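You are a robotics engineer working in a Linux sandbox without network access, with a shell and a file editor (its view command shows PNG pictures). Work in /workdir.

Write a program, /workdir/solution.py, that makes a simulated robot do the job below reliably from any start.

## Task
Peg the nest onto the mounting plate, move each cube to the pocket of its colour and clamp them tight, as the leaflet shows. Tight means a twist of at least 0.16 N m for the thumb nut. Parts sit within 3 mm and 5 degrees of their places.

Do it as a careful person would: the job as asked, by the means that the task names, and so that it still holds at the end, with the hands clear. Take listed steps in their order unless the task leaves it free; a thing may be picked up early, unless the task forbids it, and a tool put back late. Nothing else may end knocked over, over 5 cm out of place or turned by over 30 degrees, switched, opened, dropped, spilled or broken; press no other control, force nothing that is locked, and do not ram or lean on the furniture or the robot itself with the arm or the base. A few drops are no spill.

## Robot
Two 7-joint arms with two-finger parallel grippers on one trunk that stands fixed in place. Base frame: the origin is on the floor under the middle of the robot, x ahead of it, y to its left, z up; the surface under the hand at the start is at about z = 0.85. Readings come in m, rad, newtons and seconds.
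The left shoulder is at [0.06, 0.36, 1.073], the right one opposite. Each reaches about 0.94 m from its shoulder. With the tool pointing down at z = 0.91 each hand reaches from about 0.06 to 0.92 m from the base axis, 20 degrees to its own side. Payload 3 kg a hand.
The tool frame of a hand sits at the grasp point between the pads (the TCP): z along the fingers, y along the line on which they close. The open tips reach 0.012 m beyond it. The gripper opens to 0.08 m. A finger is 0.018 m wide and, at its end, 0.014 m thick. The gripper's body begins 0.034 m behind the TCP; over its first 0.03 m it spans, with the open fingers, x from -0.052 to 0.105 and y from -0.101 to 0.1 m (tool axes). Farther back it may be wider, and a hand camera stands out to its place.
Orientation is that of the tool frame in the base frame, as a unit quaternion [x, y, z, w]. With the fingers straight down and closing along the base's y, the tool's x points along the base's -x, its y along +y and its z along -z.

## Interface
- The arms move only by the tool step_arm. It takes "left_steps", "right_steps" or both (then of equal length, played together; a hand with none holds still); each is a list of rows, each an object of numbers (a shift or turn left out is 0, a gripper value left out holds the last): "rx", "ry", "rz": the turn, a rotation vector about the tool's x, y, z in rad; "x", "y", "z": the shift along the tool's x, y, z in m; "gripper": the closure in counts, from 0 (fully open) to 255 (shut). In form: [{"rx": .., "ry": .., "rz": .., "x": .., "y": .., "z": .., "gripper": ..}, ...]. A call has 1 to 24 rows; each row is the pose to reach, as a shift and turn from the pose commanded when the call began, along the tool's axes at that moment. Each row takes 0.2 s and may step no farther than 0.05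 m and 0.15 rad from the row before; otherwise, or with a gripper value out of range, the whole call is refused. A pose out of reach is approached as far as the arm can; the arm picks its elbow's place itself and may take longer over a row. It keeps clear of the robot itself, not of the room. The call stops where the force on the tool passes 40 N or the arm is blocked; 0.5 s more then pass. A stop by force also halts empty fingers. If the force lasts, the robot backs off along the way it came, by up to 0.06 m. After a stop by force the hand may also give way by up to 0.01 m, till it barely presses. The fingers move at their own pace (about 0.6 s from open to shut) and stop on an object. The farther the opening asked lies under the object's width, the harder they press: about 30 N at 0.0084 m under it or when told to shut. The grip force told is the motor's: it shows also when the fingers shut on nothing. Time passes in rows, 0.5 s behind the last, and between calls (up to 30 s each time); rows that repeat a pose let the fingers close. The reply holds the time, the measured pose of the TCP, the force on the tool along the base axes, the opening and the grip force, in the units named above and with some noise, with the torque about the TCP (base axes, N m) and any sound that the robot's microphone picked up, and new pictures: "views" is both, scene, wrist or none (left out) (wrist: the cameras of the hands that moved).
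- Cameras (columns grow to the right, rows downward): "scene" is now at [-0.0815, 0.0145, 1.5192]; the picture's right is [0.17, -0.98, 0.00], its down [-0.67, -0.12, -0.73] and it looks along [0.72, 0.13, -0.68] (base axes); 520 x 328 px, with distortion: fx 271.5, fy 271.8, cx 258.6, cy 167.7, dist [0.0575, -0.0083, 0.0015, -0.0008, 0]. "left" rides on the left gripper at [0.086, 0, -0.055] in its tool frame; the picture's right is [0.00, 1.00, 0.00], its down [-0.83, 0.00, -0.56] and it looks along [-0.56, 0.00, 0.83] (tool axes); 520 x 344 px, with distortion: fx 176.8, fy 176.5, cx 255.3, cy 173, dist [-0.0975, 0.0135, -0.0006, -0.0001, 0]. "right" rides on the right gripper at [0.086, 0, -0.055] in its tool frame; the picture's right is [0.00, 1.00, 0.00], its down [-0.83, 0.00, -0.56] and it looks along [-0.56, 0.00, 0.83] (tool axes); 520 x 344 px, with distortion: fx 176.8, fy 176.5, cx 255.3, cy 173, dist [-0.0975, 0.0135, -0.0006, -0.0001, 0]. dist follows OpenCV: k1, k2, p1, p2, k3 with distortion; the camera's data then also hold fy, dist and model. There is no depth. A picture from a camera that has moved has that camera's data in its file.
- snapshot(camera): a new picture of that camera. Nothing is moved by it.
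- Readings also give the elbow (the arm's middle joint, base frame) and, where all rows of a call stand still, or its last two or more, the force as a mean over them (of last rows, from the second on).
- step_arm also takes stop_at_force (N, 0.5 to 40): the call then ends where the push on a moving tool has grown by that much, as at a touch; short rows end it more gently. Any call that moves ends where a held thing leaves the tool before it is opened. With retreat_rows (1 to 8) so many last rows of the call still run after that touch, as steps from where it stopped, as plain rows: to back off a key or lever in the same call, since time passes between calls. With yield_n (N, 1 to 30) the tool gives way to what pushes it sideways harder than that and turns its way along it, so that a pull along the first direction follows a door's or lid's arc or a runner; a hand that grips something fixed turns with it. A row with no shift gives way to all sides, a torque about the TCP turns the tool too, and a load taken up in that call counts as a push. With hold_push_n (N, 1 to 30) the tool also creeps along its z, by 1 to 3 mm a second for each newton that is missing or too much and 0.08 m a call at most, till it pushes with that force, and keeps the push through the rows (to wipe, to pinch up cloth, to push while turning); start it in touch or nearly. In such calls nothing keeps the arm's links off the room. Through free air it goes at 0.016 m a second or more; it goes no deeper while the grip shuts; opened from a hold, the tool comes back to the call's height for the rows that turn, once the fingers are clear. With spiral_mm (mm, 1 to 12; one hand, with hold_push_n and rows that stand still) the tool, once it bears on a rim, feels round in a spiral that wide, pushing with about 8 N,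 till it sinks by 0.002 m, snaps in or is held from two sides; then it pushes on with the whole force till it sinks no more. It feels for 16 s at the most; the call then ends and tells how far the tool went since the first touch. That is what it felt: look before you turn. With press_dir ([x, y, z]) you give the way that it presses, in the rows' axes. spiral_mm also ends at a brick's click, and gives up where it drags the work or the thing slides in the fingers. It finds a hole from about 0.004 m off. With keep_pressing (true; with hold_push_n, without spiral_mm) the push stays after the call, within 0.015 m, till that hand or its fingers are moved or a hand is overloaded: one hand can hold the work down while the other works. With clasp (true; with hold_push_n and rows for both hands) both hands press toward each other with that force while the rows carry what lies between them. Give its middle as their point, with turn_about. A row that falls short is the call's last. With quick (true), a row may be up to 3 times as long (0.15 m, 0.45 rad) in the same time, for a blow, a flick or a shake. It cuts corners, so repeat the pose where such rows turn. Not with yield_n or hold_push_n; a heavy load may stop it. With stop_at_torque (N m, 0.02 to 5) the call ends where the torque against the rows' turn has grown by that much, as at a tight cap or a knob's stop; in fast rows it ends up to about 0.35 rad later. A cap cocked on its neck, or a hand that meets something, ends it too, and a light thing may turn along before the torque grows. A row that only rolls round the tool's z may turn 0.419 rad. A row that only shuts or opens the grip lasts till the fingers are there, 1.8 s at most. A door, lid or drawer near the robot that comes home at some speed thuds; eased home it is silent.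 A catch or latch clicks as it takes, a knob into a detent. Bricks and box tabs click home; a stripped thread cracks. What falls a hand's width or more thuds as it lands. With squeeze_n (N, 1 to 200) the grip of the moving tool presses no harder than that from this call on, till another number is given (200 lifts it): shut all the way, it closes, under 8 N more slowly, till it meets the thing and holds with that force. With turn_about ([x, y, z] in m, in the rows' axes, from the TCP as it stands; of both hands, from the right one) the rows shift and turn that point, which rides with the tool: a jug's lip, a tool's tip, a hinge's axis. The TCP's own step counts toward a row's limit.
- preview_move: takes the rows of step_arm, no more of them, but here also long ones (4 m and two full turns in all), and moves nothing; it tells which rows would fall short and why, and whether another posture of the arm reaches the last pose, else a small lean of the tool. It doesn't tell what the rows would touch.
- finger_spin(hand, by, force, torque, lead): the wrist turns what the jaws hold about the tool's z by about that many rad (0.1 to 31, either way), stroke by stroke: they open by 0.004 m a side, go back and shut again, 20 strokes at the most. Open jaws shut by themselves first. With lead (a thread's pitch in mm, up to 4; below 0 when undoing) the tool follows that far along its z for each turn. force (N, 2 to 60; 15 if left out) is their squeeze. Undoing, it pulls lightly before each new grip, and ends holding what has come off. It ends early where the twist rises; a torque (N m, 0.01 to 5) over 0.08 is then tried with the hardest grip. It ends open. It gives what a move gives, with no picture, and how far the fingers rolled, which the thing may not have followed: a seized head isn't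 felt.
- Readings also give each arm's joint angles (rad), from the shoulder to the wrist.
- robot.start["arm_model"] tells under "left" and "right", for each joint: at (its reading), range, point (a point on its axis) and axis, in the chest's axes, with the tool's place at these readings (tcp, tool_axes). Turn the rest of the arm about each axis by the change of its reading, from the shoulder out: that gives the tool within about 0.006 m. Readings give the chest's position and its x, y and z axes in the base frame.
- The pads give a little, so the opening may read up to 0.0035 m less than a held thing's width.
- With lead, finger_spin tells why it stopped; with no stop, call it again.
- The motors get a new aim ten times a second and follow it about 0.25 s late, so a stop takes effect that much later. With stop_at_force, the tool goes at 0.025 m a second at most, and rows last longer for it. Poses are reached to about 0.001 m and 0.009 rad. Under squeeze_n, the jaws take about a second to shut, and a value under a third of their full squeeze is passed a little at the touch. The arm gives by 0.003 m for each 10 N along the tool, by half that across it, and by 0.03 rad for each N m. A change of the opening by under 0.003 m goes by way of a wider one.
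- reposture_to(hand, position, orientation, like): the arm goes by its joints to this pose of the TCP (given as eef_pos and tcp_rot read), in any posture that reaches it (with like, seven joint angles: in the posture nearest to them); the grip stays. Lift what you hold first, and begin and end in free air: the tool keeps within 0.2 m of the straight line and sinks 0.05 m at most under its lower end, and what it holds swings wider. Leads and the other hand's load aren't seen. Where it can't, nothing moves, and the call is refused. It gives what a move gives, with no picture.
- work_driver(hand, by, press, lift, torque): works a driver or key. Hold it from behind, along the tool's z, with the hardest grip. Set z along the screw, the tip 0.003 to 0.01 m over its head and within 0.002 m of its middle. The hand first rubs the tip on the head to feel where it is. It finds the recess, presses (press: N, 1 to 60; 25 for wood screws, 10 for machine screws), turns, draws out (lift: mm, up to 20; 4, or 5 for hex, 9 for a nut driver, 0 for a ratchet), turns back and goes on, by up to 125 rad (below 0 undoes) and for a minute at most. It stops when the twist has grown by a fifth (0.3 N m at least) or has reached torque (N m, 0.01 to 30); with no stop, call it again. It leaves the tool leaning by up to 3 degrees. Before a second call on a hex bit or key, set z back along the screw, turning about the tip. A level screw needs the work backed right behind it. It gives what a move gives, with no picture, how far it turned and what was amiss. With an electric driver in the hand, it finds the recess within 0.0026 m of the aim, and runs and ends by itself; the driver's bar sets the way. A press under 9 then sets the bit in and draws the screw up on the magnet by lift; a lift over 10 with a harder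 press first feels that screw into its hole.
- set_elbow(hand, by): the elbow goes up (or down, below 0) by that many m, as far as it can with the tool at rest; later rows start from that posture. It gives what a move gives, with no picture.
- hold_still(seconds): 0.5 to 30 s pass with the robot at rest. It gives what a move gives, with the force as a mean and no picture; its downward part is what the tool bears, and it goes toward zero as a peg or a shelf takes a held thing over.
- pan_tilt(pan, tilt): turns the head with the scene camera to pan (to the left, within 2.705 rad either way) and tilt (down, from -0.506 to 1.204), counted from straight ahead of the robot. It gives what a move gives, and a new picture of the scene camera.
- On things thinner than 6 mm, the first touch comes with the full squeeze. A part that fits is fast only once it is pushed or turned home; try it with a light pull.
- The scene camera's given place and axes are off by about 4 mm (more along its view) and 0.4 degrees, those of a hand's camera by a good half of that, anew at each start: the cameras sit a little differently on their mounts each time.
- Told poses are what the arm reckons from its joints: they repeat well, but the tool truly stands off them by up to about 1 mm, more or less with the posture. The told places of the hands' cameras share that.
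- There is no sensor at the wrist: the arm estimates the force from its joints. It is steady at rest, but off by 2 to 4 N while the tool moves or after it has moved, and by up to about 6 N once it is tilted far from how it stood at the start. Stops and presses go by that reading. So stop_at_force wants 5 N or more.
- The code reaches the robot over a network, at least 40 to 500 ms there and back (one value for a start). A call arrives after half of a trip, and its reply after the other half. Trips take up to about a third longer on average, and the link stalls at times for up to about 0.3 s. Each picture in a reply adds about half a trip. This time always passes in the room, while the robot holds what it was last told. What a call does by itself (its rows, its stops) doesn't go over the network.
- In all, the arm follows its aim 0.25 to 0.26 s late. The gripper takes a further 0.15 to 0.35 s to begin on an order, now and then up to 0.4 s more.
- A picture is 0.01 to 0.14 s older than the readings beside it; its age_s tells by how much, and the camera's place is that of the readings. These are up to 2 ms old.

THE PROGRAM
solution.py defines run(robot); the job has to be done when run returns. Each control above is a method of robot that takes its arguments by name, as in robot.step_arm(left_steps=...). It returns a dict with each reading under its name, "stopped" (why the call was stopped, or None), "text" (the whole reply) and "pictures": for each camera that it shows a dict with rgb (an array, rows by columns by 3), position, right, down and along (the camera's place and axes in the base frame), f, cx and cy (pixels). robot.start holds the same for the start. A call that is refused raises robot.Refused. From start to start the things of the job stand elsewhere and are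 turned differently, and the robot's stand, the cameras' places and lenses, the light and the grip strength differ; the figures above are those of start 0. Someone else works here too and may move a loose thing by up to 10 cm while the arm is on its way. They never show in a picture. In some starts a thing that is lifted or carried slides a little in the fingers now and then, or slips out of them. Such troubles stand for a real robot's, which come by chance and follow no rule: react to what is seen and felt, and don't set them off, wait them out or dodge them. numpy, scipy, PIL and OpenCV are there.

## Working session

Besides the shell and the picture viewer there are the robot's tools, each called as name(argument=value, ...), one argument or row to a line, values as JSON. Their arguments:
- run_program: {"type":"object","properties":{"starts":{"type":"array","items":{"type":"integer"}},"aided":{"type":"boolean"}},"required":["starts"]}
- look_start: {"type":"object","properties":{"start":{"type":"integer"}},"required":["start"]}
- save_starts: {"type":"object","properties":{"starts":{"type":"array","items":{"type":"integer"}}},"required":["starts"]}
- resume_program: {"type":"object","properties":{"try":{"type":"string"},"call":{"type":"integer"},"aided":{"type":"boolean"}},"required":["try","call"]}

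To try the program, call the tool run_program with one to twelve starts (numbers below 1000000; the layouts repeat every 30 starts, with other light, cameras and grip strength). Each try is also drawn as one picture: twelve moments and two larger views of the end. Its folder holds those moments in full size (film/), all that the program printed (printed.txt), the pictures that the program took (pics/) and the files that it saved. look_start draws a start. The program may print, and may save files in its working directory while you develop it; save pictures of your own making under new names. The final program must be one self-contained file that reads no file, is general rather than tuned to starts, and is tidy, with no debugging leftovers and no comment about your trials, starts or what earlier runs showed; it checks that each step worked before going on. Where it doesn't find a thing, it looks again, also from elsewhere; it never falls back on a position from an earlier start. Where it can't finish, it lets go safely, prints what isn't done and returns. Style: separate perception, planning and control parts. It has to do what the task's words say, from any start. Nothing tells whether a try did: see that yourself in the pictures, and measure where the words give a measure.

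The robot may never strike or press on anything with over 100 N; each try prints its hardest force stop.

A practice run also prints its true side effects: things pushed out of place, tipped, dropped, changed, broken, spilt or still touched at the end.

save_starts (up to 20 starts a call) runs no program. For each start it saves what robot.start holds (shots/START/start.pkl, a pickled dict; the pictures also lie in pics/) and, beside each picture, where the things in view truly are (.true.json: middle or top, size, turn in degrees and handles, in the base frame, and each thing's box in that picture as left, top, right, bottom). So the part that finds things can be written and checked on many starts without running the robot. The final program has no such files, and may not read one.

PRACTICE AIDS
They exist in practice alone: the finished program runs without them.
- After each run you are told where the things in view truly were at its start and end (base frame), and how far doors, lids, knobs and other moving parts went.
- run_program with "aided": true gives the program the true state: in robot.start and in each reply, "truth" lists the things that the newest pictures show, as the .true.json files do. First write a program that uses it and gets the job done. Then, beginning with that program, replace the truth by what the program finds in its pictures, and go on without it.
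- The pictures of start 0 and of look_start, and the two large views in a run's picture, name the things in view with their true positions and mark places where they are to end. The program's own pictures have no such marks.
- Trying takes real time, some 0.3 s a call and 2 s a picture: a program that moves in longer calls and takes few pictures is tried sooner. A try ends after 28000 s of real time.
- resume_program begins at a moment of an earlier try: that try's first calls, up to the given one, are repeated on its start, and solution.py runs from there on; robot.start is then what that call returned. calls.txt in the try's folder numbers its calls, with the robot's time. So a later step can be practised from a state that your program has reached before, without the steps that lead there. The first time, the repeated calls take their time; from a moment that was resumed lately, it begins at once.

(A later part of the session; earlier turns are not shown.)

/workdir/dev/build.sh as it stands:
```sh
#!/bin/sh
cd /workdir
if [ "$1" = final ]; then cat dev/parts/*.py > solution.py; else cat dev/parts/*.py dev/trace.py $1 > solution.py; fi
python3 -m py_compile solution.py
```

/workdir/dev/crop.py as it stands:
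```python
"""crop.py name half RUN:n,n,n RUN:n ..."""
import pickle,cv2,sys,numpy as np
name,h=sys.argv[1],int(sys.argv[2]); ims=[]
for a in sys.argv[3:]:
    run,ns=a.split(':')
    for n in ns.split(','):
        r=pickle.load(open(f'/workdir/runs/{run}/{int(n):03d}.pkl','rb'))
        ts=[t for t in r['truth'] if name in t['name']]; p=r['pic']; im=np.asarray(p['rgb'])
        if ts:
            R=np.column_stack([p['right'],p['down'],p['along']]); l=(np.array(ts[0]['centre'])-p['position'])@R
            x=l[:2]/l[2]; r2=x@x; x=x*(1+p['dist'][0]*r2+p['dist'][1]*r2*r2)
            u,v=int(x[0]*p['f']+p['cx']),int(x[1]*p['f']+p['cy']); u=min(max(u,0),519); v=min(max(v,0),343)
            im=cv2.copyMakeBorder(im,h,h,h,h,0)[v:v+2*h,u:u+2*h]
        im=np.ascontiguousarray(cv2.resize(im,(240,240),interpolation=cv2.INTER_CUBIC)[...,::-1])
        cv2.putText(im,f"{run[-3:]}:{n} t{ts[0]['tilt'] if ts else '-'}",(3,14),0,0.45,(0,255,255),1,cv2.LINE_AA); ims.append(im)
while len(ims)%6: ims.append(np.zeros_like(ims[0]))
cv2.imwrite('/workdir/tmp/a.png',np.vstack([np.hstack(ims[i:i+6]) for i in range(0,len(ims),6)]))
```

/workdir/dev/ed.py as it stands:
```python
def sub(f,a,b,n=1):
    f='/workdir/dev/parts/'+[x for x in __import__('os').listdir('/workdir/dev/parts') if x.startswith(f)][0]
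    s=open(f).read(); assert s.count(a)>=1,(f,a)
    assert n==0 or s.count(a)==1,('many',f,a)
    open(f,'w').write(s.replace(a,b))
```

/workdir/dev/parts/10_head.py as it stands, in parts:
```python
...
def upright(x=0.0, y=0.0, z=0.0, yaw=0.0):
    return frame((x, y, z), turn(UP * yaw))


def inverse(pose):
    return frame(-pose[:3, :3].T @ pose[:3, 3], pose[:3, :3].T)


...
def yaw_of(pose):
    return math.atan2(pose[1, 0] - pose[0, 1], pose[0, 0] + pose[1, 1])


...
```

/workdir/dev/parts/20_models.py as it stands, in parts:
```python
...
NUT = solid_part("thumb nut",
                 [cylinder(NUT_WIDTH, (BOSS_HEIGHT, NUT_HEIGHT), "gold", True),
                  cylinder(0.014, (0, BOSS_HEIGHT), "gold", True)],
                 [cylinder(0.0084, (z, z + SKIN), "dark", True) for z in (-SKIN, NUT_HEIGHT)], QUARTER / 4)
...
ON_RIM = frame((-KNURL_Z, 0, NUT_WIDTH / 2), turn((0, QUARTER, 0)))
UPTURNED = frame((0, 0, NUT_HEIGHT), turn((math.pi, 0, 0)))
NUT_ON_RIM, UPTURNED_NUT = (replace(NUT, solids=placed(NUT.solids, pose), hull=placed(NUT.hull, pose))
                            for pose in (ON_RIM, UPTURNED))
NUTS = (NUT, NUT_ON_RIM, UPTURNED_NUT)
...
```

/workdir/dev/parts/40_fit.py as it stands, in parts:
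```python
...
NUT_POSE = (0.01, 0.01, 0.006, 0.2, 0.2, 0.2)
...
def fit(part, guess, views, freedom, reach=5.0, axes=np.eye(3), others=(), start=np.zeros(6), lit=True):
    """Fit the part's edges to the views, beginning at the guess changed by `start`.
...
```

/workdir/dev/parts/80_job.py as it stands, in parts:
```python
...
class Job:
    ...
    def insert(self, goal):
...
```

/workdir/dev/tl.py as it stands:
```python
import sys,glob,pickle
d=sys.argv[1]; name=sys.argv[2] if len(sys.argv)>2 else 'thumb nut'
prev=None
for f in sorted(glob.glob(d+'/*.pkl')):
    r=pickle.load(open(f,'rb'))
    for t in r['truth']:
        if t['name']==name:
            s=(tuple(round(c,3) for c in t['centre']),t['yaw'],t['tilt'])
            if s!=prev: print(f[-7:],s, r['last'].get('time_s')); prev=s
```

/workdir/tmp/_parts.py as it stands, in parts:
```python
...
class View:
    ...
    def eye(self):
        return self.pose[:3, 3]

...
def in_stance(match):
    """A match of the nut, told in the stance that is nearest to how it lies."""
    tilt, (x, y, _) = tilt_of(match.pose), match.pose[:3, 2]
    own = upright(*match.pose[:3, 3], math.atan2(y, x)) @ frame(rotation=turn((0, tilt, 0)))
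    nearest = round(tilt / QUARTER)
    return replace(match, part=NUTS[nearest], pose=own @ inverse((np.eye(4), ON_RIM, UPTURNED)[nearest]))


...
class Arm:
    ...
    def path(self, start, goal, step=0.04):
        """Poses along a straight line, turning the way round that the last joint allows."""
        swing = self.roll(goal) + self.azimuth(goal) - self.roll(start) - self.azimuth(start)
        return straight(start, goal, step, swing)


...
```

```bash
cd /workdir && cat > tmp/e3.py <<'EOF'
import sys; sys.path.insert(0,'dev')
from ed import sub
sub('45','''def in_stance(match):
    """A match of the nut, told in the stance that is nearest to how it lies."""
''','''def in_stance(match, yaw):
    """A match of the nut, told in the stance that is nearest to how it lies; lying flat, it has the given yaw."""
''')
sub('45','''    return replace(match, part=NUTS[nearest], pose=own @ inverse((np.eye(4), ON_RIM, UPTURNED)[nearest]))
''','''    part, pose = NUTS[nearest], own @ inverse((np.eye(4), ON_RIM, UPTURNED)[nearest])
    return replace(match, part=part, pose=pose if part is NUT_ON_RIM else pose @ upright(yaw=yaw - yaw_of(pose)))
''')
sub('45','in_stance(fit(NUT, start, views, NUT_POSE, **options))','in_stance(fit(NUT, start, views, NUT_POSE, **options), yaw_of(guess))')
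EOF
python3 tmp/e3.py && sh dev/build.sh tmp/xd.py
```

```text
(no output)
```

run_program(
  starts=[120,129,131,133,138,145,149,152,154,157],
  aided=true,
)

```text
start 120: the program ran to its end; ended at 723 s after 270 calls; force stops 0; side effects: none; picture: runs/032_start120/film.png
truly, at the start (base frame, m): cube nest middle [0.546, 0.228, 0.903], turned 113.0 degrees; blue cube middle [0.814, -0.188, 0.875], turned 103.0 degrees; white cube middle [0.551, -0.079, 0.875], turned 18.0 degrees; red cube middle [0.894, -0.218, 0.875], turned 49.0 degrees; blue cube middle [0.777, -0.086, 0.875], turned 16.0 degrees; cross clamp middle [0.715, 0.46, 0.864], turned 19.0 degrees; thumb nut middle [0.606, 0.356, 0.858], turned -117.0 degrees; nest kit tray middle [0.71, 0.36, 0.857], turned -90.0 degrees
truly, at the end (base frame, m): cube nest middle [0.665, 0.048, 0.907], turned -90.0 degrees; blue cube middle [0.629, 0.083, 0.896], turned 180.0 degrees; white cube middle [0.63, 0.014, 0.896], turned 0.0 degrees; red cube middle [0.7, 0.013, 0.896], turned 89.0 degrees; blue cube middle [0.701, 0.084, 0.896], turned 0.0 degrees; cross clamp middle [0.665, 0.048, 0.931], turned 44.0 degrees; thumb nut middle [0.665, 0.048, 0.949], turned -24.0 degrees; nest kit tray middle [0.71, 0.36, 0.857], turned -90.0 degrees
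The thumb nut bears a twist of 0.43 N m and stands 0.1 mm over the clamp.
The fixture is built and clamped tight.

start 129: the program ran to its end; ended at 1001 s after 395 calls; force stops 0; side effects: none; picture: runs/032_start129/film.png
truly, at the start (base frame, m): cube nest middle [0.725, 0.166, 0.906], turned 18.0 degrees; blue cube middle [0.641, -0.275, 0.875], turned 154.0 degrees; white cube middle [0.756, -0.352, 0.875], turned -132.0 degrees; red cube middle [0.789, -0.174, 0.875], turned 100.0 degrees; blue cube middle [0.547, -0.346, 0.875], turned -109.0 degrees; cross clamp middle [0.675, 0.365, 0.864], turned -48.0 degrees; thumb nut middle [0.541, 0.223, 0.858], turned -58.0 degrees; nest kit tray middle [0.66, 0.31, 0.857], turned -90.0 degrees; cube fixture leaflet middle [0.92, 0.09, 0.983], turned -90.0 degrees
truly, at the end (base frame, m): cube nest middle [0.615, -0.001, 0.907], turned -90.0 degrees; blue cube middle [0.651, 0.034, 0.896], turned -180.0 degrees; white cube middle [0.58, -0.036, 0.896], turned -90.0 degrees; red cube middle [0.651, -0.036, 0.896], turned -180.0 degrees; blue cube middle [0.58, 0.034, 0.896], turned -90.0 degrees; cross clamp middle [0.615, 0.0, 0.931], turned -45.0 degrees; thumb nut middle [0.374, -0.031, 0.862], turned -104.0 degrees
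truly, parts that move: feeder power switch turns from -12 (shut) to 12 (open) degrees: -12 at the start, -12 to -12 on the way, -12 at the end
Giving up: too many tries
Not done: the thumb nut is not in place; the thumb nut is not tight.

start 131: the program ran to its end; ended at 739 s after 242 calls; force stops 0; side effects: none; picture: runs/032_start131/film.png
truly, at the start (base frame, m): cube nest middle [0.71, 0.123, 0.905], turned -90.0 degrees; blue cube middle [0.927, -0.378, 0.875], turned 165.0 degrees; white cube middle [0.665, -0.346, 0.875], turned 30.0 degrees; red cube middle [0.806, -0.232, 0.875], turned 108.0 degrees; blue cube middle [0.629, -0.557, 0.875], turned -25.0 degrees; cross clamp middle [0.734, 0.288, 0.864], turned -42.0 degrees; thumb nut middle [0.559, 0.238, 0.858], turned 174.0 degrees
truly, at the end (base frame, m): cube nest middle [0.665, -0.101, 0.907], turned -90.0 degrees; blue cube middle [0.63, -0.065, 0.896], turned 180.0 degrees; white cube middle [0.63, -0.135, 0.896], turned 90.0 degrees; red cube middle [0.7, -0.136, 0.896], turned 180.0 degrees; blue cube middle [0.7, -0.066, 0.896], turned 0.0 degrees; cross clamp middle [0.665, -0.101, 0.931], turned -45.0 degrees; thumb nut middle [0.665, -0.101, 0.949], turned 10.0 degrees
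truly, parts that move: feeder power switch turns from -12 (shut) to 12 (open) degrees: -12 at the start, -12 to -12 on the way, -12 at the end; hopper lid turns from 0 (shut) to 110 (open) degrees: -0 at the start, -0 to -0 on the way, -0 at the end
The thumb nut bears a twist of 0.46 N m and stands 0.2 mm over the clamp.
The fixture is built and clamped tight.

start 133: the program ran to its end; ended at 883 s after 338 calls; force stops 0; side effects: none; picture: runs/032_start133/film.png
truly, at the start (base frame, m): cube nest middle [0.715, 0.225, 0.906], turned -8.0 degrees; blue cube middle [0.776, 0.005, 0.875], turned 2.0 degrees; white cube middle [0.584, -0.132, 0.875], turned 155.0 degrees; red cube middle [0.764, -0.256, 0.875], turned -153.0 degrees; blue cube middle [0.672, -0.405, 0.875], turned -24.0 degrees; cross clamp middle [0.675, 0.415, 0.864], turned -48.0 degrees; thumb nut middle [0.606, 0.556, 0.858], turned -21.0 degrees; nest kit tray middle [0.66, 0.36, 0.857], turned -90.0 degrees
truly, at the end (base frame, m): cube nest middle [0.615, 0.049, 0.907], turned -90.0 degrees; blue cube middle [0.58, 0.085, 0.896], turned 0.0 degrees; white cube middle [0.58, 0.015, 0.896], turned -180.0 degrees; red cube middle [0.651, 0.015, 0.896], turned -90.0 degrees; blue cube middle [0.651, 0.085, 0.896], turned 0.0 degrees; cross clamp middle [0.615, 0.049, 0.931], turned -45.0 degrees; thumb nut middle [0.498, 0.229, 0.862], turned 176.0 degrees; nest kit tray middle [0.464, 0.385, 0.857], turned -94.0 degrees
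truly, parts that move: feeder power switch turns from -12 (shut) to 12 (open) degrees: -12 at the start, -12 to -12 on the way, -12 at the end; hopper lid turns from 0 (shut) to 110 (open) degrees: -0 at the start, -0 to -0 on the way, -0 at the end
Giving up: too many tries
Not done: the thumb nut is not in place; the thumb nut is not tight.

start 138: the program ran to its end; ended at 796 s after 257 calls; force stops 0; side effects: none; picture: runs/032_start138/film.png
truly, at the start (base frame, m): cube nest middle [0.599, 0.173, 0.906], turned -140.0 degrees; blue cube middle [0.746, -0.389, 0.875], turned -24.0 degrees; white cube middle [0.6, -0.387, 0.875], turned -125.0 degrees; red cube middle [0.521, -0.314, 0.875], turned 88.0 degrees; blue cube middle [0.724, -0.145, 0.875], turned -107.0 degrees; cross clamp middle [0.675, 0.365, 0.864], turned -48.0 degrees; thumb nut middle [0.527, 0.35, 0.858], turned -1.0 degrees; nest kit tray middle [0.66, 0.31, 0.857], turned -90.0 degrees; cube fixture leaflet middle [0.92, 0.09, 0.983], turned -90.0 degrees; feeder power switch middle [0.971, 0.358, 0.964], turned to -12.0 degrees (shut -12.0, open 12.0)
truly, at the end (base frame, m): cube nest middle [0.615, -0.002, 0.907], turned -90.0 degrees; blue cube middle [0.579, 0.033, 0.896], turned 0.0 degrees; white cube middle [0.58, -0.036, 0.896], turned -91.0 degrees; red cube middle [0.65, -0.036, 0.896], turned 90.0 degrees; blue cube middle [0.65, 0.033, 0.896], turned -90.0 degrees; cross clamp middle [0.614, -0.002, 0.931], turned -45.0 degrees; thumb nut middle [0.615, -0.002, 0.949], turned -31.0 degrees; nest kit tray middle [0.66, 0.31, 0.857], turned -90.0 degrees
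truly, parts that move: feeder power switch turns from -12 (shut) to 12 (open) degrees: -12 at the start, -12 to -12 on the way, -12 at the end
The thumb nut bears a twist of 0.49 N m and stands -0.1 mm over the clamp.
The fixture is built and clamped tight.

start 145: the program ran to its end; ended at 718 s after 245 calls; force stops 0; side effects: none; picture: runs/032_start145/film.png
truly, at the start (base frame, m): cube nest middle [0.556, 0.119, 0.905], turned -43.0 degrees; blue cube middle [0.746, -0.165, 0.875], turned -168.0 degrees; white cube middle [0.891, -0.452, 0.875], turned -170.0 degrees; red cube middle [0.674, -0.399, 0.875], turned -174.0 degrees; blue cube middle [0.784, -0.341, 0.875], turned 97.0 degrees; cross clamp middle [0.703, 0.324, 0.864], turned 117.0 degrees; thumb nut middle [0.741, 0.435, 0.862], turned 160.0 degrees; nest kit tray middle [0.71, 0.31, 0.857], turned -90.0 degrees
truly, at the end (base frame, m): cube nest middle [0.665, -0.002, 0.907], turned -90.0 degrees; blue cube middle [0.7, 0.034, 0.896], turned 180.0 degrees; white cube middle [0.63, -0.037, 0.896], turned -91.0 degrees; red cube middle [0.7, -0.037, 0.896], turned -91.0 degrees; blue cube middle [0.631, 0.034, 0.896], turned 179.0 degrees; cross clamp middle [0.665, -0.001, 0.931], turned 134.0 degrees; thumb nut middle [0.665, -0.002, 0.949], turned 125.0 degrees; nest kit tray middle [0.712, 0.31, 0.857], turned -90.0 degrees
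truly, parts that move: feeder power switch turns from -12 (shut) to 12 (open) degrees: -12 at the start, -12 to -12 on the way, -12 at the end
The thumb nut bears a twist of 0.57 N m and stands 0.1 mm over the clamp.
The fixture is built and clamped tight.

start 149: the program ran to its end; ended at 770 s after 272 calls; force stops 0; side effects: none; picture: runs/032_start149/film.png
truly, at the start (base frame, m): cube nest middle [0.774, 0.183, 0.906], turned 79.0 degrees; blue cube middle [0.759, -0.351, 0.875], turned 58.0 degrees; white cube middle [0.796, -0.227, 0.875], turned 84.0 degrees; red cube middle [0.904, -0.439, 0.875], turned 74.0 degrees; blue cube middle [0.579, -0.182, 0.875], turned 36.0 degrees; cross clamp middle [0.725, 0.365, 0.864], turned -48.0 degrees; thumb nut middle [0.562, 0.174, 0.858], turned -40.0 degrees; nest kit tray middle [0.71, 0.31, 0.857], turned -90.0 degrees
truly, at the end (base frame, m): cube nest middle [0.665, -0.001, 0.907], turned -90.0 degrees; blue cube middle [0.7, 0.033, 0.896], turned 90.0 degrees; white cube middle [0.629, -0.036, 0.896], turned 89.0 degrees; red cube middle [0.699, -0.037, 0.896], turned 89.0 degrees; blue cube middle [0.63, 0.034, 0.896], turned 90.0 degrees; cross clamp middle [0.665, -0.001, 0.931], turned -45.0 degrees; thumb nut middle [0.665, -0.001, 0.949], turned -174.0 degrees; nest kit tray middle [0.71, 0.31, 0.857], turned -90.0 degrees
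The thumb nut bears a twist of 0.39 N m and stands 0.4 mm over the clamp.
The fixture is built and clamped tight.

start 152: the program ran to its end; ended at 774 s after 243 calls; force stops 0; side effects: none; picture: runs/032_start152/film.png
truly, at the start (base frame, m): cube nest middle [0.776, 0.297, 0.906], turned 94.0 degrees; blue cube middle [0.689, -0.191, 0.875], turned -21.0 degrees; white cube middle [0.833, -0.276, 0.875], turned 26.0 degrees; red cube middle [0.924, -0.267, 0.875], turned 120.0 degrees; blue cube middle [0.572, -0.221, 0.875], turned -130.0 degrees; cross clamp middle [0.725, 0.465, 0.864], turned -48.0 degrees; thumb nut middle [0.584, 0.389, 0.858], turned 126.0 degrees; nest kit tray middle [0.71, 0.41, 0.857], turned -90.0 degrees
truly, at the end (base frame, m): cube nest middle [0.665, 0.099, 0.907], turned -90.0 degrees; blue cube middle [0.63, 0.134, 0.896], turned 0.0 degrees; white cube middle [0.63, 0.064, 0.896], turned 90.0 degrees; red cube middle [0.699, 0.064, 0.896], turned 179.0 degrees; blue cube middle [0.7, 0.134, 0.896], turned -1.0 degrees; cross clamp middle [0.664, 0.099, 0.931], turned -45.0 degrees; thumb nut middle [0.665, 0.099, 0.949], turned 69.0 degrees; nest kit tray middle [0.711, 0.41, 0.857], turned -90.0 degrees
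truly, parts that move: hopper lid turns from 0 (shut) to 110 (open) degrees: -0 at the start, -0 to -0 on the way, -0 at the end
The thumb nut bears a twist of 0.59 N m and stands 0.6 mm over the clamp.
The fixture is built and clamped tight.

start 154: the program ran to its end; ended at 646 s after 218 calls; force stops 0; side effects: none; picture: runs/032_start154/film.png
truly, at the start (base frame, m): cube nest middle [0.621, 0.237, 0.906], turned 7.0 degrees; blue cube middle [0.73, -0.288, 0.875], turned 16.0 degrees; white cube middle [0.817, -0.197, 0.875], turned -59.0 degrees; red cube middle [0.535, -0.277, 0.875], turned 7.0 degrees; blue cube middle [0.814, -0.38, 0.875], turned -63.0 degrees; cross clamp middle [0.675, 0.415, 0.864], turned -48.0 degrees; thumb nut middle [0.804, 0.386, 0.858], turned 74.0 degrees; nest kit tray middle [0.66, 0.359, 0.857], turned -90.0 degrees; cube fixture leaflet middle [0.92, 0.14, 0.983], turned -90.0 degrees
truly, at the end (base frame, m): cube nest middle [0.615, 0.049, 0.907], turned -90.0 degrees; blue cube middle [0.58, 0.084, 0.896], turned 90.0 degrees; white cube middle [0.58, 0.015, 0.896], turned 0.0 degrees; red cube middle [0.65, 0.015, 0.896], turned 0.0 degrees; blue cube middle [0.651, 0.085, 0.896], turned 0.0 degrees; cross clamp middle [0.615, 0.05, 0.931], turned -45.0 degrees; thumb nut middle [0.552, 0.172, 0.858], turned 171.0 degrees; nest kit tray middle [0.66, 0.359, 0.857], turned -90.0 degrees
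truly, parts that move: feeder power switch turns from -12 (shut) to 12 (open) degrees: -12 at the start, -12 to -12 on the way, -12 at the end
Giving up: too many tries
Not done: the thumb nut is not in place; the thumb nut is not tight.

start 157: the program ran to its end; ended at 831 s after 271 calls; force stops 0; side effects: none; picture: runs/032_start157/film.png
truly, at the start (base frame, m): cube nest middle [0.541, -0.006, 0.906], turned -72.0 degrees; blue cube middle [0.809, -0.399, 0.875], turned 23.0 degrees; white cube middle [0.944, -0.352, 0.875], turned -77.0 degrees; red cube middle [0.564, -0.484, 0.875], turned -145.0 degrees; blue cube middle [0.837, -0.314, 0.875], turned 84.0 degrees; cross clamp middle [0.607, 0.379, 0.86], turned -43.0 degrees; thumb nut middle [0.526, 0.193, 0.858], turned -130.0 degrees; nest kit tray middle [0.66, 0.16, 0.857], turned -90.0 degrees; feeder power switch middle [0.971, 0.208, 0.964], turned to -12.0 degrees (shut -12.0, open 12.0); cube fixture leaflet middle [0.92, -0.06, 0.983], turned -90.0 degrees
truly, at the end (base frame, m): cube nest middle [0.615, -0.152, 0.907], turned -90.0 degrees; blue cube middle [0.651, -0.116, 0.896], turned 89.0 degrees; white cube middle [0.58, -0.186, 0.896], turned -1.0 degrees; red cube middle [0.65, -0.186, 0.896], turned -91.0 degrees; blue cube middle [0.58, -0.117, 0.896], turned 90.0 degrees; cross clamp middle [0.615, -0.151, 0.931], turned -46.0 degrees; thumb nut middle [0.615, -0.152, 0.949], turned 179.0 degrees
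truly, parts that move: feeder power switch turns from -12 (shut) to 12 (open) degrees: -12 at the start, -12 to -12 on the way, -12 at the end; emergency stop button slides from 0 (shut) to 5 (open) mm: 0 at the start, 0 to 0 on the way, 0 at the end
The thumb nut bears a twist of 0.40 N m and stands 0.3 mm over the clamp.
The fixture is built and clamped tight.
```

```bash
cd /workdir; for s in 129 133 154; do echo == $s; grep -E "^PRINT|^DROP|^PICK thumb|^LETGO thumb" runs/032_start$s/log.txt | cut -c1-150 | uniq -c | awk '{$1=$1};1' | head -40; python3 dev/tl.py runs/032_start$s nut | tail -12; done; python3 dev/tl.py runs/032_start133 tray
```

```text
== 129
1 PICK thumb nut (0.5425 0.2225 0.8489 y-0.2 t0.0) left lean 0.00 settle [0. 0. 0.] open 0.056 cost 1.3 [0. 0. 0.016]
1 PRINT #136 Trying again: the fingers missed the thumb nut
1 PRINT #138 Trying again: the thumb nut is not where it was
1 PICK thumb nut (0.5288 0.2732 0.8478 y-1.1 t15.4) left lean 0.00 settle [0. 0. 0.] open 0.056 cost 2.2 [ 0. -0. 0.0215]
1 DROP nut row 8 [0.5786 0.1101 0.9874]
1 PRINT #149 Trying again: injected drop of the nut
1 PICK thumb nut/UP (0.7311 0.2076 0.8528 y0.1 t0.0) left lean 0.00 settle [0. 0. 0.] open 0.056 cost 13.8 [0. 0. 0.0165]
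1 LETGO thumb nut (0.4954 0.2079 0.8557 y-6.4 t0.3) vs seat [-120.7 207.8 -94.1]
1 PICK thumb nut/UP (0.4962 0.2068 0.8540 y-6.4 t0.0) left lean 0.00 settle [0. 0. 0.] open 0.056 cost 10.7 [0. 0. 0.0142]
1 LETGO thumb nut (0.4352 0.2091 0.8542 y-8.7 t0.3) vs seat [-180.9 209.1 -95.7]
1 PICK thumb nut/UP (0.4357 0.2087 0.8538 y-8.6 t0.0) left lean 0.00 settle [0. 0. 0.] open 0.056 cost 10.7 [0. 0. 0.0142]
1 LETGO thumb nut (0.4952 0.2085 0.8546 y-5.5 t0.2) vs seat [-120.9 208.4 -95.2]
1 PICK thumb nut/UP (0.4951 0.2076 0.8523 y-5.5 t0.0) left lean 0.00 settle [0. 0. 0.] open 0.056 cost 10.7 [0. 0. 0.0142]
1 LETGO thumb nut (0.4350 0.2087 0.8546 y-8.1 t0.1) vs seat [-181.1 208.6 -95.3]
1 PICK thumb nut/UP (0.4359 0.2095 0.8536 y-7.9 t0.0) left lean 0.00 settle [0. 0. 0.] open 0.056 cost 10.7 [0. 0. 0.0142]
1 LETGO thumb nut (0.4352 0.2690 0.8550 y0.3 t0.3) vs seat [-180.9 268.9 -94.8]
1 PICK thumb nut/UP (0.4351 0.2678 0.8524 y0.4 t0.0) left lean 0.00 settle [0. 0. 0.] open 0.056 cost 10.7 [0. 0. 0.0142]
1 LETGO thumb nut (0.4353 0.2090 0.8538 y-7.8 t0.4) vs seat [-180.8 208.9 -96.1]
1 PICK thumb nut/UP (0.4356 0.2096 0.8542 y-7.6 t0.0) left lean 0.00 settle [0. 0. 0.] open 0.056 cost 10.7 [0. 0. 0.0142]
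1 LETGO thumb nut (0.4348 0.2682 0.8548 y0.8 t0.1) vs seat [-181.3 268.1 -95. ]
1 PICK thumb nut/UP (0.4357 0.2676 0.8528 y0.9 t0.0) left lean 0.00 settle [0. 0. 0.] open 0.056 cost 10.7 [0. 0. 0.0142]
1 LETGO thumb nut (0.4351 0.2082 0.8545 y-7.2 t0.3) vs seat [-181. 208.1 -95.3]
1 PICK thumb nut/UP (0.4351 0.2091 0.8534 y-7.3 t0.0) left lean 0.00 settle [0. 0. 0.] open 0.056 cost 10.7 [0. 0. 0.0142]
1 LETGO thumb nut (0.4353 0.2677 0.8552 y1.0 t0.5) vs seat [-180.8 267.6 -94.6]
1 PICK thumb nut/UP (0.4351 0.2673 0.8526 y1.1 t0.0) left lean 0.00 settle [0. 0. 0.] open 0.056 cost 10.7 [0. 0. 0.0142]
1 LETGO thumb nut (0.4347 0.2085 0.8542 y-7.4 t0.5) vs seat [-181.4 208.4 -95.6]
1 PICK thumb nut/UP (0.4350 0.2087 0.8542 y-7.6 t0.0) left lean 0.00 settle [0. 0. 0.] open 0.056 cost 10.7 [0. 0. 0.0142]
1 LETGO thumb nut (0.3757 0.2091 0.8551 y-11.2 t0.3) vs seat [-240.4 209. -94.7]
1 PICK thumb nut/UP (0.3756 0.2077 0.8526 y-11.5 t0.0) left lean 0.00 settle [0. 0. 0.] open 0.056 cost 10.7 [0. 0. 0.0142]
1 LETGO thumb nut (0.3754 0.1492 0.8530 y-19.6 t0.5) vs seat [-240.7 149.1 -96.8]
1 PICK thumb nut/UP (0.3783 0.1507 0.8542 y-19.4 t0.0) left lean 0.00 settle [0. 0. 0.] open 0.056 cost 10.9 [0. 0. 0.0142]
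1 LETGO thumb nut (0.4359 0.1486 0.8547 y-15.3 t0.2) vs seat [-180.2 148.6 -95.1]
1 PICK thumb nut/UP (0.4357 0.1457 0.8524 y-15.1 t0.0) left lean 0.00 settle [0. 0. 0.] open 0.056 cost 10.7 [0. 0. 0.0142]
1 LETGO thumb nut (0.4351 0.0888 0.8544 y-21.5 t0.1) vs seat [-181. 88.7 -95.4]
1 PICK thumb nut/UP (0.4344 0.0885 0.8527 y-21.5 t0.0) left lean 0.00 settle [0. 0. 0.] open 0.056 cost 10.9 [0. 0. 0.0142]
1 LETGO thumb nut (0.3749 0.0885 0.8549 y-26.6 t0.3) vs seat [-241.2 88.5 -94.9]
1 PICK thumb nut/UP (0.3733 0.0880 0.8537 y-26.5 t0.0) left lean 0.00 settle [0. 0. 0.] open 0.056 cost 11.1 [0. 0. 0.0142]
1 LETGO thumb nut (0.3750 0.0285 0.8552 y-32.0 t0.4) vs seat [-241.1 28.4 -94.7]
1 PICK thumb nut/UP (0.3760 0.0275 0.8527 y-32.0 t0.0) left lean 0.00 settle [0. 0. 0.] open 0.056 cost 11.3 [0. 0. 0.0142]
1 LETGO thumb nut (0.3761 -0.0318 0.8551 y-36.8 t0.6) vs seat [-240. -31.9 -94.7]
== 133
1 PICK thumb nut (0.6075 0.5568 0.8500 y1.9 t0.0) left lean 0.00 settle [0. 0. 0.] open 0.056 cost 1.2 [0. 0. 0.016]
1 DROP nut row 6 [0.6095 0.4444 0.9455]
1 PRINT #154 Trying again: injected drop of the nut
1 PICK thumb nut (0.6105 0.4435 0.8535 y-0.1 t0.0) left lean 0.00 settle [0. 0. 0.] open 0.044 cost 2.4 [0. 0. 0.019]
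1 DROP nut row 8 [0.613 0.2752 0.9685]
1 PRINT #171 Trying again: injected drop of the nut
1 PICK thumb nut (0.6127 0.2709 0.8532 y-0.2 t0.0) left lean 0.00 settle [0. 0. 0.] open 0.044 cost 2.5 [0. 0. 0.019]
1 DROP nut row 3 [0.6131 0.2435 0.9428]
1 PRINT #188 Trying again: injected drop of the nut
1 PICK thumb nut/UP (0.7040 0.2150 0.8543 y-0.3 t0.0) left lean 0.00 settle [0. 0. 0.] open 0.056 cost 15.5 [0. 0. 0.0142]
1 LETGO thumb nut (0.4961 0.2300 0.8559 y-4.2 t0.4) vs seat [-119.8 179.1 -93.8]
1 PICK thumb nut/UP (0.4981 0.2292 0.8534 y-4.1 t0.0) left lean 0.00 settle [0. 0. 0.] open 0.056 cost 10.7 [0. 0. 0.0142]
1 PRINT #216 Trying again: the fingers met something beside the thumb nut
1 PICK thumb nut/UP (0.4979 0.2292 0.8538 y-3.9 t0.0) left lean 0.00 settle [0. 0. 0.] open 0.056 cost 10.7 [0. 0. 0.0142]
1 PRINT #224 Trying again: the fingers met something beside the thumb nut
1 PICK thumb nut/UP (0.4984 0.2291 0.8534 y-3.7 t0.0) left lean 0.00 settle [0. 0. 0.] open 0.056 cost 10.7 [0. 0. 0.0142]
1 PRINT #232 Trying again: the fingers met something beside the thumb nut
1 PICK thumb nut/UP (0.4983 0.2288 0.8536 y-3.5 t0.0) left lean 0.00 settle [0. 0. 0.] open 0.056 cost 10.7 [0. 0. 0.0142]
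1 PRINT #240 Trying again: the fingers met something beside the thumb nut
1 PICK thumb nut/UP (0.4989 0.2287 0.8533 y-3.3 t0.0) left lean 0.00 settle [0. 0. 0.] open 0.056 cost 10.7 [0. 0. 0.0142]
1 PRINT #248 Trying again: the fingers met something beside the thumb nut
1 PICK thumb nut/UP (0.4983 0.2292 0.8541 y-3.1 t0.0) left lean 0.00 settle [0. 0. 0.] open 0.056 cost 10.7 [0. 0. 0.0142]
1 PRINT #256 Trying again: the fingers met something beside the thumb nut
1 PICK thumb nut/UP (0.4989 0.2288 0.8536 y-2.9 t0.0) left lean 0.00 settle [0. 0. 0.] open 0.056 cost 10.7 [0. 0. 0.0142]
1 PRINT #264 Trying again: the fingers met something beside the thumb nut
1 PICK thumb nut/UP (0.4990 0.2288 0.8533 y-2.8 t0.0) left lean 0.00 settle [0. 0. 0.] open 0.056 cost 10.7 [0. 0. 0.0142]
1 PRINT #272 Trying again: the fingers met something beside the thumb nut
1 PICK thumb nut/UP (0.4990 0.2286 0.8536 y-2.5 t0.0) left lean 0.00 settle [0. 0. 0.] open 0.056 cost 10.7 [0. 0. 0.0142]
1 PRINT #280 Trying again: the fingers met something beside the thumb nut
1 PICK thumb nut/UP (0.4991 0.2289 0.8537 y-2.3 t0.0) left lean 0.00 settle [0. 0. 0.] open 0.056 cost 10.7 [0. 0. 0.0142]
1 PRINT #288 Trying again: the fingers met something beside the thumb nut
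1 PICK thumb nut/UP (0.4993 0.2285 0.8534 y-2.1 t0.0) left lean 0.00 settle [0. 0. 0.] open 0.056 cost 10.7 [0. 0. 0.0142]
1 PRINT #296 Trying again: the fingers met something beside the thumb nut
1 PICK thumb nut/UP (0.4994 0.2286 0.8536 y-1.9 t0.0) left lean 0.00 settle [0. 0. 0.] open 0.056 cost 10.7 [0. 0. 0.0142]
1 PRINT #304 Trying again: the fingers met something beside the thumb nut
1 PICK thumb nut/UP (0.4996 0.2284 0.8531 y-1.7 t0.0) left lean 0.00 settle [0. 0. 0.] open 0.056 cost 10.7 [0. 0. 0.0142]
1 PRINT #312 Trying again: the fingers met something beside the thumb nut
1 PICK thumb nut/UP (0.4992 0.2290 0.8537 y-1.5 t0.0) left lean 0.00 settle [0. 0. 0.] open 0.056 cost 10.7 [0. 0. 0.0142]
1 PRINT #320 Trying again: the fingers met something beside the thumb nut
1 PICK thumb nut/UP (0.4997 0.2286 0.8533 y-1.3 t0.0) left lean 0.00 settle [0. 0. 0.] open 0.056 cost 10.7 [0. 0. 0.0142]
== 154
1 PICK thumb nut (0.8049 0.3861 0.8491 y0.0 t0.0) left lean 0.00 settle [0. 0. 0.] open 0.056 cost 2.7 [0. 0. 0.016]
1 DROP nut row 11 [0.6828 0.1702 0.9865]
1 PRINT #138 Trying again: injected drop of the nut
1 PRINT #144 Trying again: there is no way to take the thumb nut
1 PRINT #148 Trying again: there is no way to take the thumb nut
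1 PRINT #152 Trying again: there is no way to take the thumb nut
1 PRINT #156 Trying again: there is no way to take the thumb nut
1 PRINT #160 Trying again: there is no way to take the thumb nut
1 PRINT #164 Trying again: there is no way to take the thumb nut
1 PRINT #168 Trying again: there is no way to take the thumb nut
1 PRINT #172 Trying again: there is no way to take the thumb nut
1 PRINT #176 Trying again: there is no way to take the thumb nut
1 PRINT #180 Trying again: there is no way to take the thumb nut
1 PRINT #184 Trying again: there is no way to take the thumb nut
1 PRINT #188 Trying again: there is no way to take the thumb nut
1 PRINT #192 Trying again: there is no way to take the thumb nut
1 PRINT #196 Trying again: there is no way to take the thumb nut
1 PRINT #200 Trying again: there is no way to take the thumb nut
1 PRINT #204 Trying again: there is no way to take the thumb nut
1 PRINT #208 Trying again: there is no way to take the thumb nut
1 PRINT #212 Trying again: there is no way to take the thumb nut
1 PRINT #216 Trying again: there is no way to take the thumb nut
1 PRINT #216 Giving up: too many tries
1 PRINT #218 Not done: the thumb nut is not in place; the thumb nut is not tight.
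```

```bash
cd /workdir && python3 dev/lg.py 032_start129 160 182 | grep -v nofind | cut -c1-170; echo; python3 dev/lg.py 032_start133 188 217 | grep -v nofind| cut -c1-170; echo;  python3 dev/lg.py 032_start154 139 144 | grep -v nofind| cut -c1-170; cat dev/tl.py; python3 dev/crop.py nut 60 032_start129:153,155,173 032_start154:142,144 032_start133:212
```

```text
#160 step L 4r g77 t381.6 [0.7308 0.2063 0.9408] F [-0.7 0.4 1.7] Tz 0.02 gap 0.0559 0.1
#161 step L 5r t383.3 [0.7315 0.2066 0.9146] F [-1.5 -0.8 0.6] Tz 0.02 gap 0.0559 0.0
#162 step L 13r feel t386.7 [0.732 0.2061 0.8697] F [-0.2 -0.6 0.2] Tz 0.02 gap 0.0559 0.0
#163 step L 1r g255 t392.5 [0.7316 0.2068 0.8701] F [-1.5 1.4 0.3] Tz -0.35 gap 0.0298 36.3
#164 step L 16r t396.6 [0.4962 0.208 0.8971] F [-1.5 -0.2 -1.2] Tz 0.07 gap 0.0287 35.6
#165 snap L
   fit thumb nut/UP (0.4944 0.2121 0.8824 y-6.0 t8.5) d [-1.3 3.3 2.6] q 0.78/1.00 n243 inhand multi v1 err [1.1 0.3 1.3] dyaw 0.5 tt 176
#166 step L 6r feel t399.2 [0.498 0.2017 0.8711] F [-1.4 1.5 -1.7] Tz -0.07 gap 0.0287 36.0
#167 step L 10r feel t400.6 [0.4977 0.2017 0.8698] F [-1.7 1.6 -1.2] Tz -0.13 gap 0.0287 36.2 stopped in row 3 (left hand): TOUCH; the commanded pose now lies on the row'
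LETGO thumb nut (0.4954 0.2079 0.8557 y-6.4 t0.3) vs seat [-120.7  207.8  -94.1]
#168 step L 3r g77 t402.4 [0.4978 0.2017 0.8698] F [-1.5 1.4 -1.0] Tz -0.13 gap 0.0558 0.1
#169 step L 7r t404.6 [0.4974 0.2014 0.942 ] F [-0.5 -0.2 -0.3] Tz -0.11 gap 0.0558 0.0
#170 step L 11r g77 t408.7 [0.4715 0.2155 0.9666] F [-0.5 -0.4 -1.6] Tz -0.15 gap 0.0558 0.0
#171 snap L
   fit thumb nut/UP (0.4949 0.2071 0.8543 y-6.4 t4.4) d [-0.5 -0.7 -1.5] q 0.68/1.00 n147 v1 err [ 1.1 -0.5 0.3] dyaw 1.1 tt 180
#172 step L 10r g77 t411.9 [0.4951 0.2063 0.9412] F [-1.8 0.6 -0.3] Tz -0.05 gap 0.0558 0.0
#173 snap L
   fit thumb nut/UP (0.4950 0.2074 0.8543 y-6.4 t3.8) d [0.2 0.2 0. ] q 0.63/1.00 n180 v1 err [ 1.1 -0.2 0.3] dyaw 1.1 tt 180
   fit thumb nut/UP (0.4962 0.2068 0.8540 y-6.4 t9.8) d [ 1.1 -0.5 -0.3] q 0.74/1.00 n324 any nutfit v2 err [ 0.8 -0. -0.1] dyaw 1.1 tt 180
   fit thumb nut/UP (0.4961 0.2070 0.8540 y-6.4 t9.8) d [-0. 0.1 -0. ] q 0.70/1.00 n179 inplace v1 err [ 0.8 0.1 -0.1] dyaw 1.1 tt 180
PICK thumb nut/UP (0.4962 0.2068 0.8540 y-6.4 t0.0) left lean 0.00 settle [0. 0. 0.] open 0.056 cost 10.7 [0.     0.     0.0142]
#174 step L 4r g77 t419.5 [0.4959 0.2058 0.9403] F [-1.2 0.3 0.1] Tz 0.04 gap 0.0558 0.0
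#175 step L 5r t421.3 [0.4969 0.2053 0.9133] F [-1.8 1.2 0.2] Tz 0.07 gap 0.0558 0.0
#176 step L 13r feel t424.6 [0.4958 0.2064 0.8682] F [-0.4 1.0 -0.8] Tz -0.03 gap 0.0558 0.0
#177 step L 1r g255 t430.4 [0.4958 0.2064 0.8682] F [-0.9 0.7 -1.1] Tz -0.15 gap 0.0291 36.2
#178 step L 11r t433.5 [0.4346 0.2085 0.8936] F [0.8 1.0 -2.2] Tz 0.11 gap 0.0291 36.2
#179 snap L
   fit thumb nut/UP (0.4339 0.2089 0.8796 y-8.8 t4.5) d [-1. -0.1 0.2] q 0.69/1.00 n222 inhand multi v1 err [ 0.7 -0.5 -0.4] dyaw 0.7 tt 179
#180 step L 5r feel t437.5 [0.436 0.2074 0.8723] F [0.0 0.3 -0.2] Tz -0.06 gap 0.0291 36.3
#181 step L 10r feel t439.2 [0.4363 0.2077 0.8682] F [0.6 -1.0 1.0] Tz 0.03 gap 0.0291 36.0 stopped in row 5 (left hand): TOUCH; the commanded pose now lies on the row's 
LETGO thumb nut (0.4352 0.2091 0.8542 y-8.7 t0.3) vs seat [-180.9  209.1  -95.7]
#182 step L 3r g77 t440.8 [0.4363 0.2077 0.8682] F [0.5 -0.7 0.9] Tz 0.02 gap 0.0559 0.0

#188 step L 1r g255 t470.7 [0.6146 0.1593 0.9742] F [0.8 0.7 -0.1] Tz -0.12 gap 0.0 28.3
DROP nut row 3 [0.6131 0.2435 0.9428]
PRINT #188 Trying again: injected drop of the nut
#189 step L 4r t472.4 [0.6146 0.1593 0.9742] F [0.5 0.7 0.0] Tz -0.13 gap 0.0 27.7
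#190 step L 6r t474.5 [0.6149 0.1594 1.0343] F [-0.1 0.9 0.3] Tz -0.22 gap 0.0 27.7
#191 step L 7r g0 t476.8 [0.5798 0.2339 1.0431] F [0.6 0.0 0.3] Tz -0.02 gap 0.0797 0.1
#192 snap L
   fit thumb nut (0.7030 0.2162 0.8498 y0.0 t3.1) d [0. 0. 0.] q 0.67/0.87 n72 found v1 err [-0.3 1.4 -4.2] dyaw 8.0 tt 180
#193 step L 8r g0 t480.2 [0.7142 0.2556 0.986 ] F [-0.5 0.6 0.2] Tz 0.02 gap 0.0797 0.0
#194 snap L
   fit thumb nut/UP (0.7042 0.2146 0.8533 y0.0 t8.1) d [ 1.2 -1.6 3.4] q 0.72/1.00 n231 any nutfit v2 err [ 0.9 0.6 -0.8] dyaw 8.0 tt 180
   fit thumb nut/UP (0.7042 0.2146 0.8533 y-0.0 t8.0) d [0. 0. 0.] q 0.75/1.00 n129 inplace v1 err [ 0.9 0.6 -0.8] dyaw 8.0 tt 180
#195 step L 9r g77 t487.0 [0.6908 0.2346 0.9635] F [0.7 0.7 -1.3] Tz -0.14 gap 0.0556 0.1
#196 snap L
   fit thumb nut/UP (0.7040 0.2147 0.8531 y-0.0 t6.1) d [-0.2 0.1 -0.1] q 0.80/1.00 n147 v1 err [ 0.8 0.5 -0.9] dyaw 8.0 tt 180
#197 step L 11r g77 t490.8 [0.7042 0.2126 0.9419] F [1.2 -0.2 0.9] Tz -0.09 gap 0.0556 0.1
#198 snap L
   fit thumb nut/UP (0.7051 0.2157 0.8526 y-0.3 t6.0) d [ 1.1 1.1 -0.6] q 0.76/1.00 n174 v1 err [ 1.3 1. -1.5] dyaw 7.7 tt 180
   fit thumb nut/UP (0.7040 0.2150 0.8543 y-0.3 t8.6) d [-1.1 -0.7 1.8] q 0.75/1.00 n322 any nutfit v2 err [0.5 1.1 0.2] dyaw 7.7 tt 180
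   fit thumb nut/UP (0.7040 0.2151 0.8543 y-0.3 t8.6) d [-0.1 0.1 -0. ] q 0.71/1.00 n176 inplace v1 err [0.4 1.1 0.2] dyaw 7.7 tt 180
PICK thumb nut/UP (0.7040 0.2150 0.8543 y-0.3 t0.0) left lean 0.00 settle [0. 0. 0.] open 0.056 cost 15.5 [0.     0.     0.0142]
#199 step L 4r g77 t498.2 [0.7044 0.2134 0.9406] F [1.2 -0.6 0.5] Tz -0.06 gap 0.0556 0.1
#200 step L 5r t500.0 [0.7044 0.2129 0.9136] F [1.6 -0.4 -0.8] Tz 0.1 gap 0.0556 0.1
#201 step L 13r feel t503.5 [0.705 0.2135 0.8685] F [1.9 -1.2 0.3] Tz 0.06 gap 0.0556 0.1
#202 step L 1r g255 t509.4 [0.7051 0.2133 0.8687] F [-0.3 0.7 0.0] Tz 0.07 gap 0.029 37.8
#203 step L 15r t513.4 [0.4962 0.2271 0.8924] F [0.9 3.0 -0.8] Tz 0.04 gap 0.0291 37.8
#204 snap L
   fit thumb nut/UP (0.4961 0.2295 0.8799 y-4.2 t4.9) d [0.8 0.8 1.9] q 0.78/1.00 n222 inhand multi v1 err [-0.6 0.6 1.9] dyaw -0.2 tt 178
#205 step L 5r feel t515.9 [0.4974 0.2274 0.8708] F [-0.2 0.9 2.1] Tz 0.04 gap 0.0291 38.0
#206 step L 10r feel t517.9 [0.4973 0.2273 0.8684] F [0.7 -1.9 1.4] Tz 0.02 gap 0.029 37.7 stopped in row 5 (left hand): TOUCH; the commanded pose now lies on the row's l
LETGO thumb nut (0.4961 0.2300 0.8559 y-4.2 t0.4) vs seat [-119.8  179.1  -93.8]
#207 step L 3r g77 t519.8 [0.4975 0.2273 0.8684] F [-0.4 -2.0 1.0] Tz -0.08 gap 0.056 0.1
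#208 step L 7r t522.1 [0.4971 0.2273 0.9402] F [1.5 0.8 -2.0] Tz -0.09 gap 0.056 0.0
#209 step L 6r g77 t525.1 [0.472 0.2359 0.9663] F [0.9 -0.5 -0.4] Tz -0.17 gap 0.056 0.0
#210 snap L
   fit thumb nut/UP (0.4961 0.2306 0.8560 y-4.2 t3.6) d [-0.1 0.6 0. ] q 0.69/1.00 n148 v1 err [-1.3 1.9 1.9] dyaw -0.2 tt 180
#211 step L 10r g77 t528.6 [0.496 0.2278 0.9426] F [2.3 0.6 0.6] Tz 0.1 gap 0.056 0.0
#212 snap L
   fit thumb nut/UP (0.4972 0.2301 0.8550 y-4.1 t5.4) d [ 1.2 -0.5 -1. ] q 0.80/1.00 n176 v1 err [0.2 1.8 0.9] dyaw -0.1 tt 180
   fit thumb nut/UP (0.4981 0.2292 0.8534 y-4.1 t7.5) d [ 0.8 -0.9 -1.5] q 0.74/1.00 n319 any nutfit v2 err [ 0.5 1.1 -0.6] dyaw -0.1 tt 180
   fit thumb nut/UP (0.4981 0.2291 0.8534 y-4.1 t7.5) d [ 0. -0.1 0. ] q 0.80/1.00 n174 inplace v1 err [ 0.6 1. -0.6] dyaw -0.1 tt 180
PICK thumb nut/UP (0.4981 0.2292 0.8534 y-4.1 t0.0) left lean 0.00 settle [0. 0. 0.] open 0.056 cost 10.7 [0.     0.     0.0142]
#213 step L 4r g77 t535.0 [0.4985 0.2269 0.9396] F [1.8 0.6 1.9] Tz 0.13 gap 0.056 0.1
#214 step L 5r t537.0 [0.4984 0.2276 0.9123] F [2.0 -1.1 0.4] Tz 0.05 gap 0.056 0.1
#215 step L 12r feel t539.8 [0.4989 0.2279 0.8764] F [-0.3 2.1 -0.7] Tz 0.01 gap 0.056 0.1 stopped in row 9 (left hand): TOUCH; the commanded pose now lies on the row's l
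#216 step L 7r t542.0 [0.498 0.227 0.9397] F [0.0 2.5 -0.8] Tz -0.16 gap 0.056 0.0
PRINT #216 Trying again: the fingers met something beside the thumb nut
#217 step L 10r g77 t546.0 [0.4729 0.2342 0.9636] F [0.7 0.8 1.2] Tz -0.23 gap 0.056 0.1

#139 step L 4r t326.7 [0.6435 0.0966 1.0022] F [-1.5 1.9 1.5] Tz 0.19 gap 0.0 20.2
#140 step L 7r t328.9 [0.643 0.0968 1.0623] F [-0.2 1.7 1.0] Tz 0.06 gap 0.0 20.7
#141 step L 7r g0 t331.1 [0.6155 0.1742 1.0428] F [-1.6 0.2 0.4] Tz 0.08 gap 0.0797 0.1
#142 snap L
   fit thumb nut (0.5521 0.1737 0.8481 y-0.0 t4.6) d [0. 0. 0.] q 0.94/1.00 n78 found v1 err [-0.3 1.2 -1.9] dyaw 9.0 tt 180
   ...4 fits, best: thumb nut (0.5521 0.1737 0.8481 y-0.0 t4.6) d [0. 0. 0.] q 0.94/1.00 n78 found v1 err [-0.3 1.2 -1.9] dyaw 9.0 tt 180
#143 step L 10r g0 t334.8 [0.5133 0.1884 0.9847] F [-0.2 0.0 0.1] Tz 0.17 gap 0.0797 0.1
#144 snap L
   fit thumb nut/UP (0.5515 0.1722 0.8500 y-0.0 t3.1) d [-0.6 -1.5 1.9] q 0.83/1.00 n234 any nutfit v2 err [-0.9 0.5 0. ] dyaw 9.0 tt 180
   fit thumb nut/UP (0.5514 0.1724 0.8500 y0.0 t3.1) d [-0.1 0.2 -0. ] q 0.90/1.00 n126 inplace v1 err [-0.9 0.7 0. ] dyaw 9.0 tt 180
PRINT #144 Trying again: there is no way to take the thumb nut
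import sys,glob,pickle
d=sys.argv[1]; name=sys.argv[2] if len(sys.argv)>2 else 'thumb nut'
prev=None
for f in sorted(glob.glob(d+'/*.pkl')):
    r=pickle.load(open(f,'rb'))
    for t in r['truth']:
        if t['name']==name:
            s=(tuple(round(c,3) for c in t['centre']),t['yaw'],t['tilt'])
            if s!=prev: print(f[-7:],s, r['last'].get('time_s')); prev=s
```

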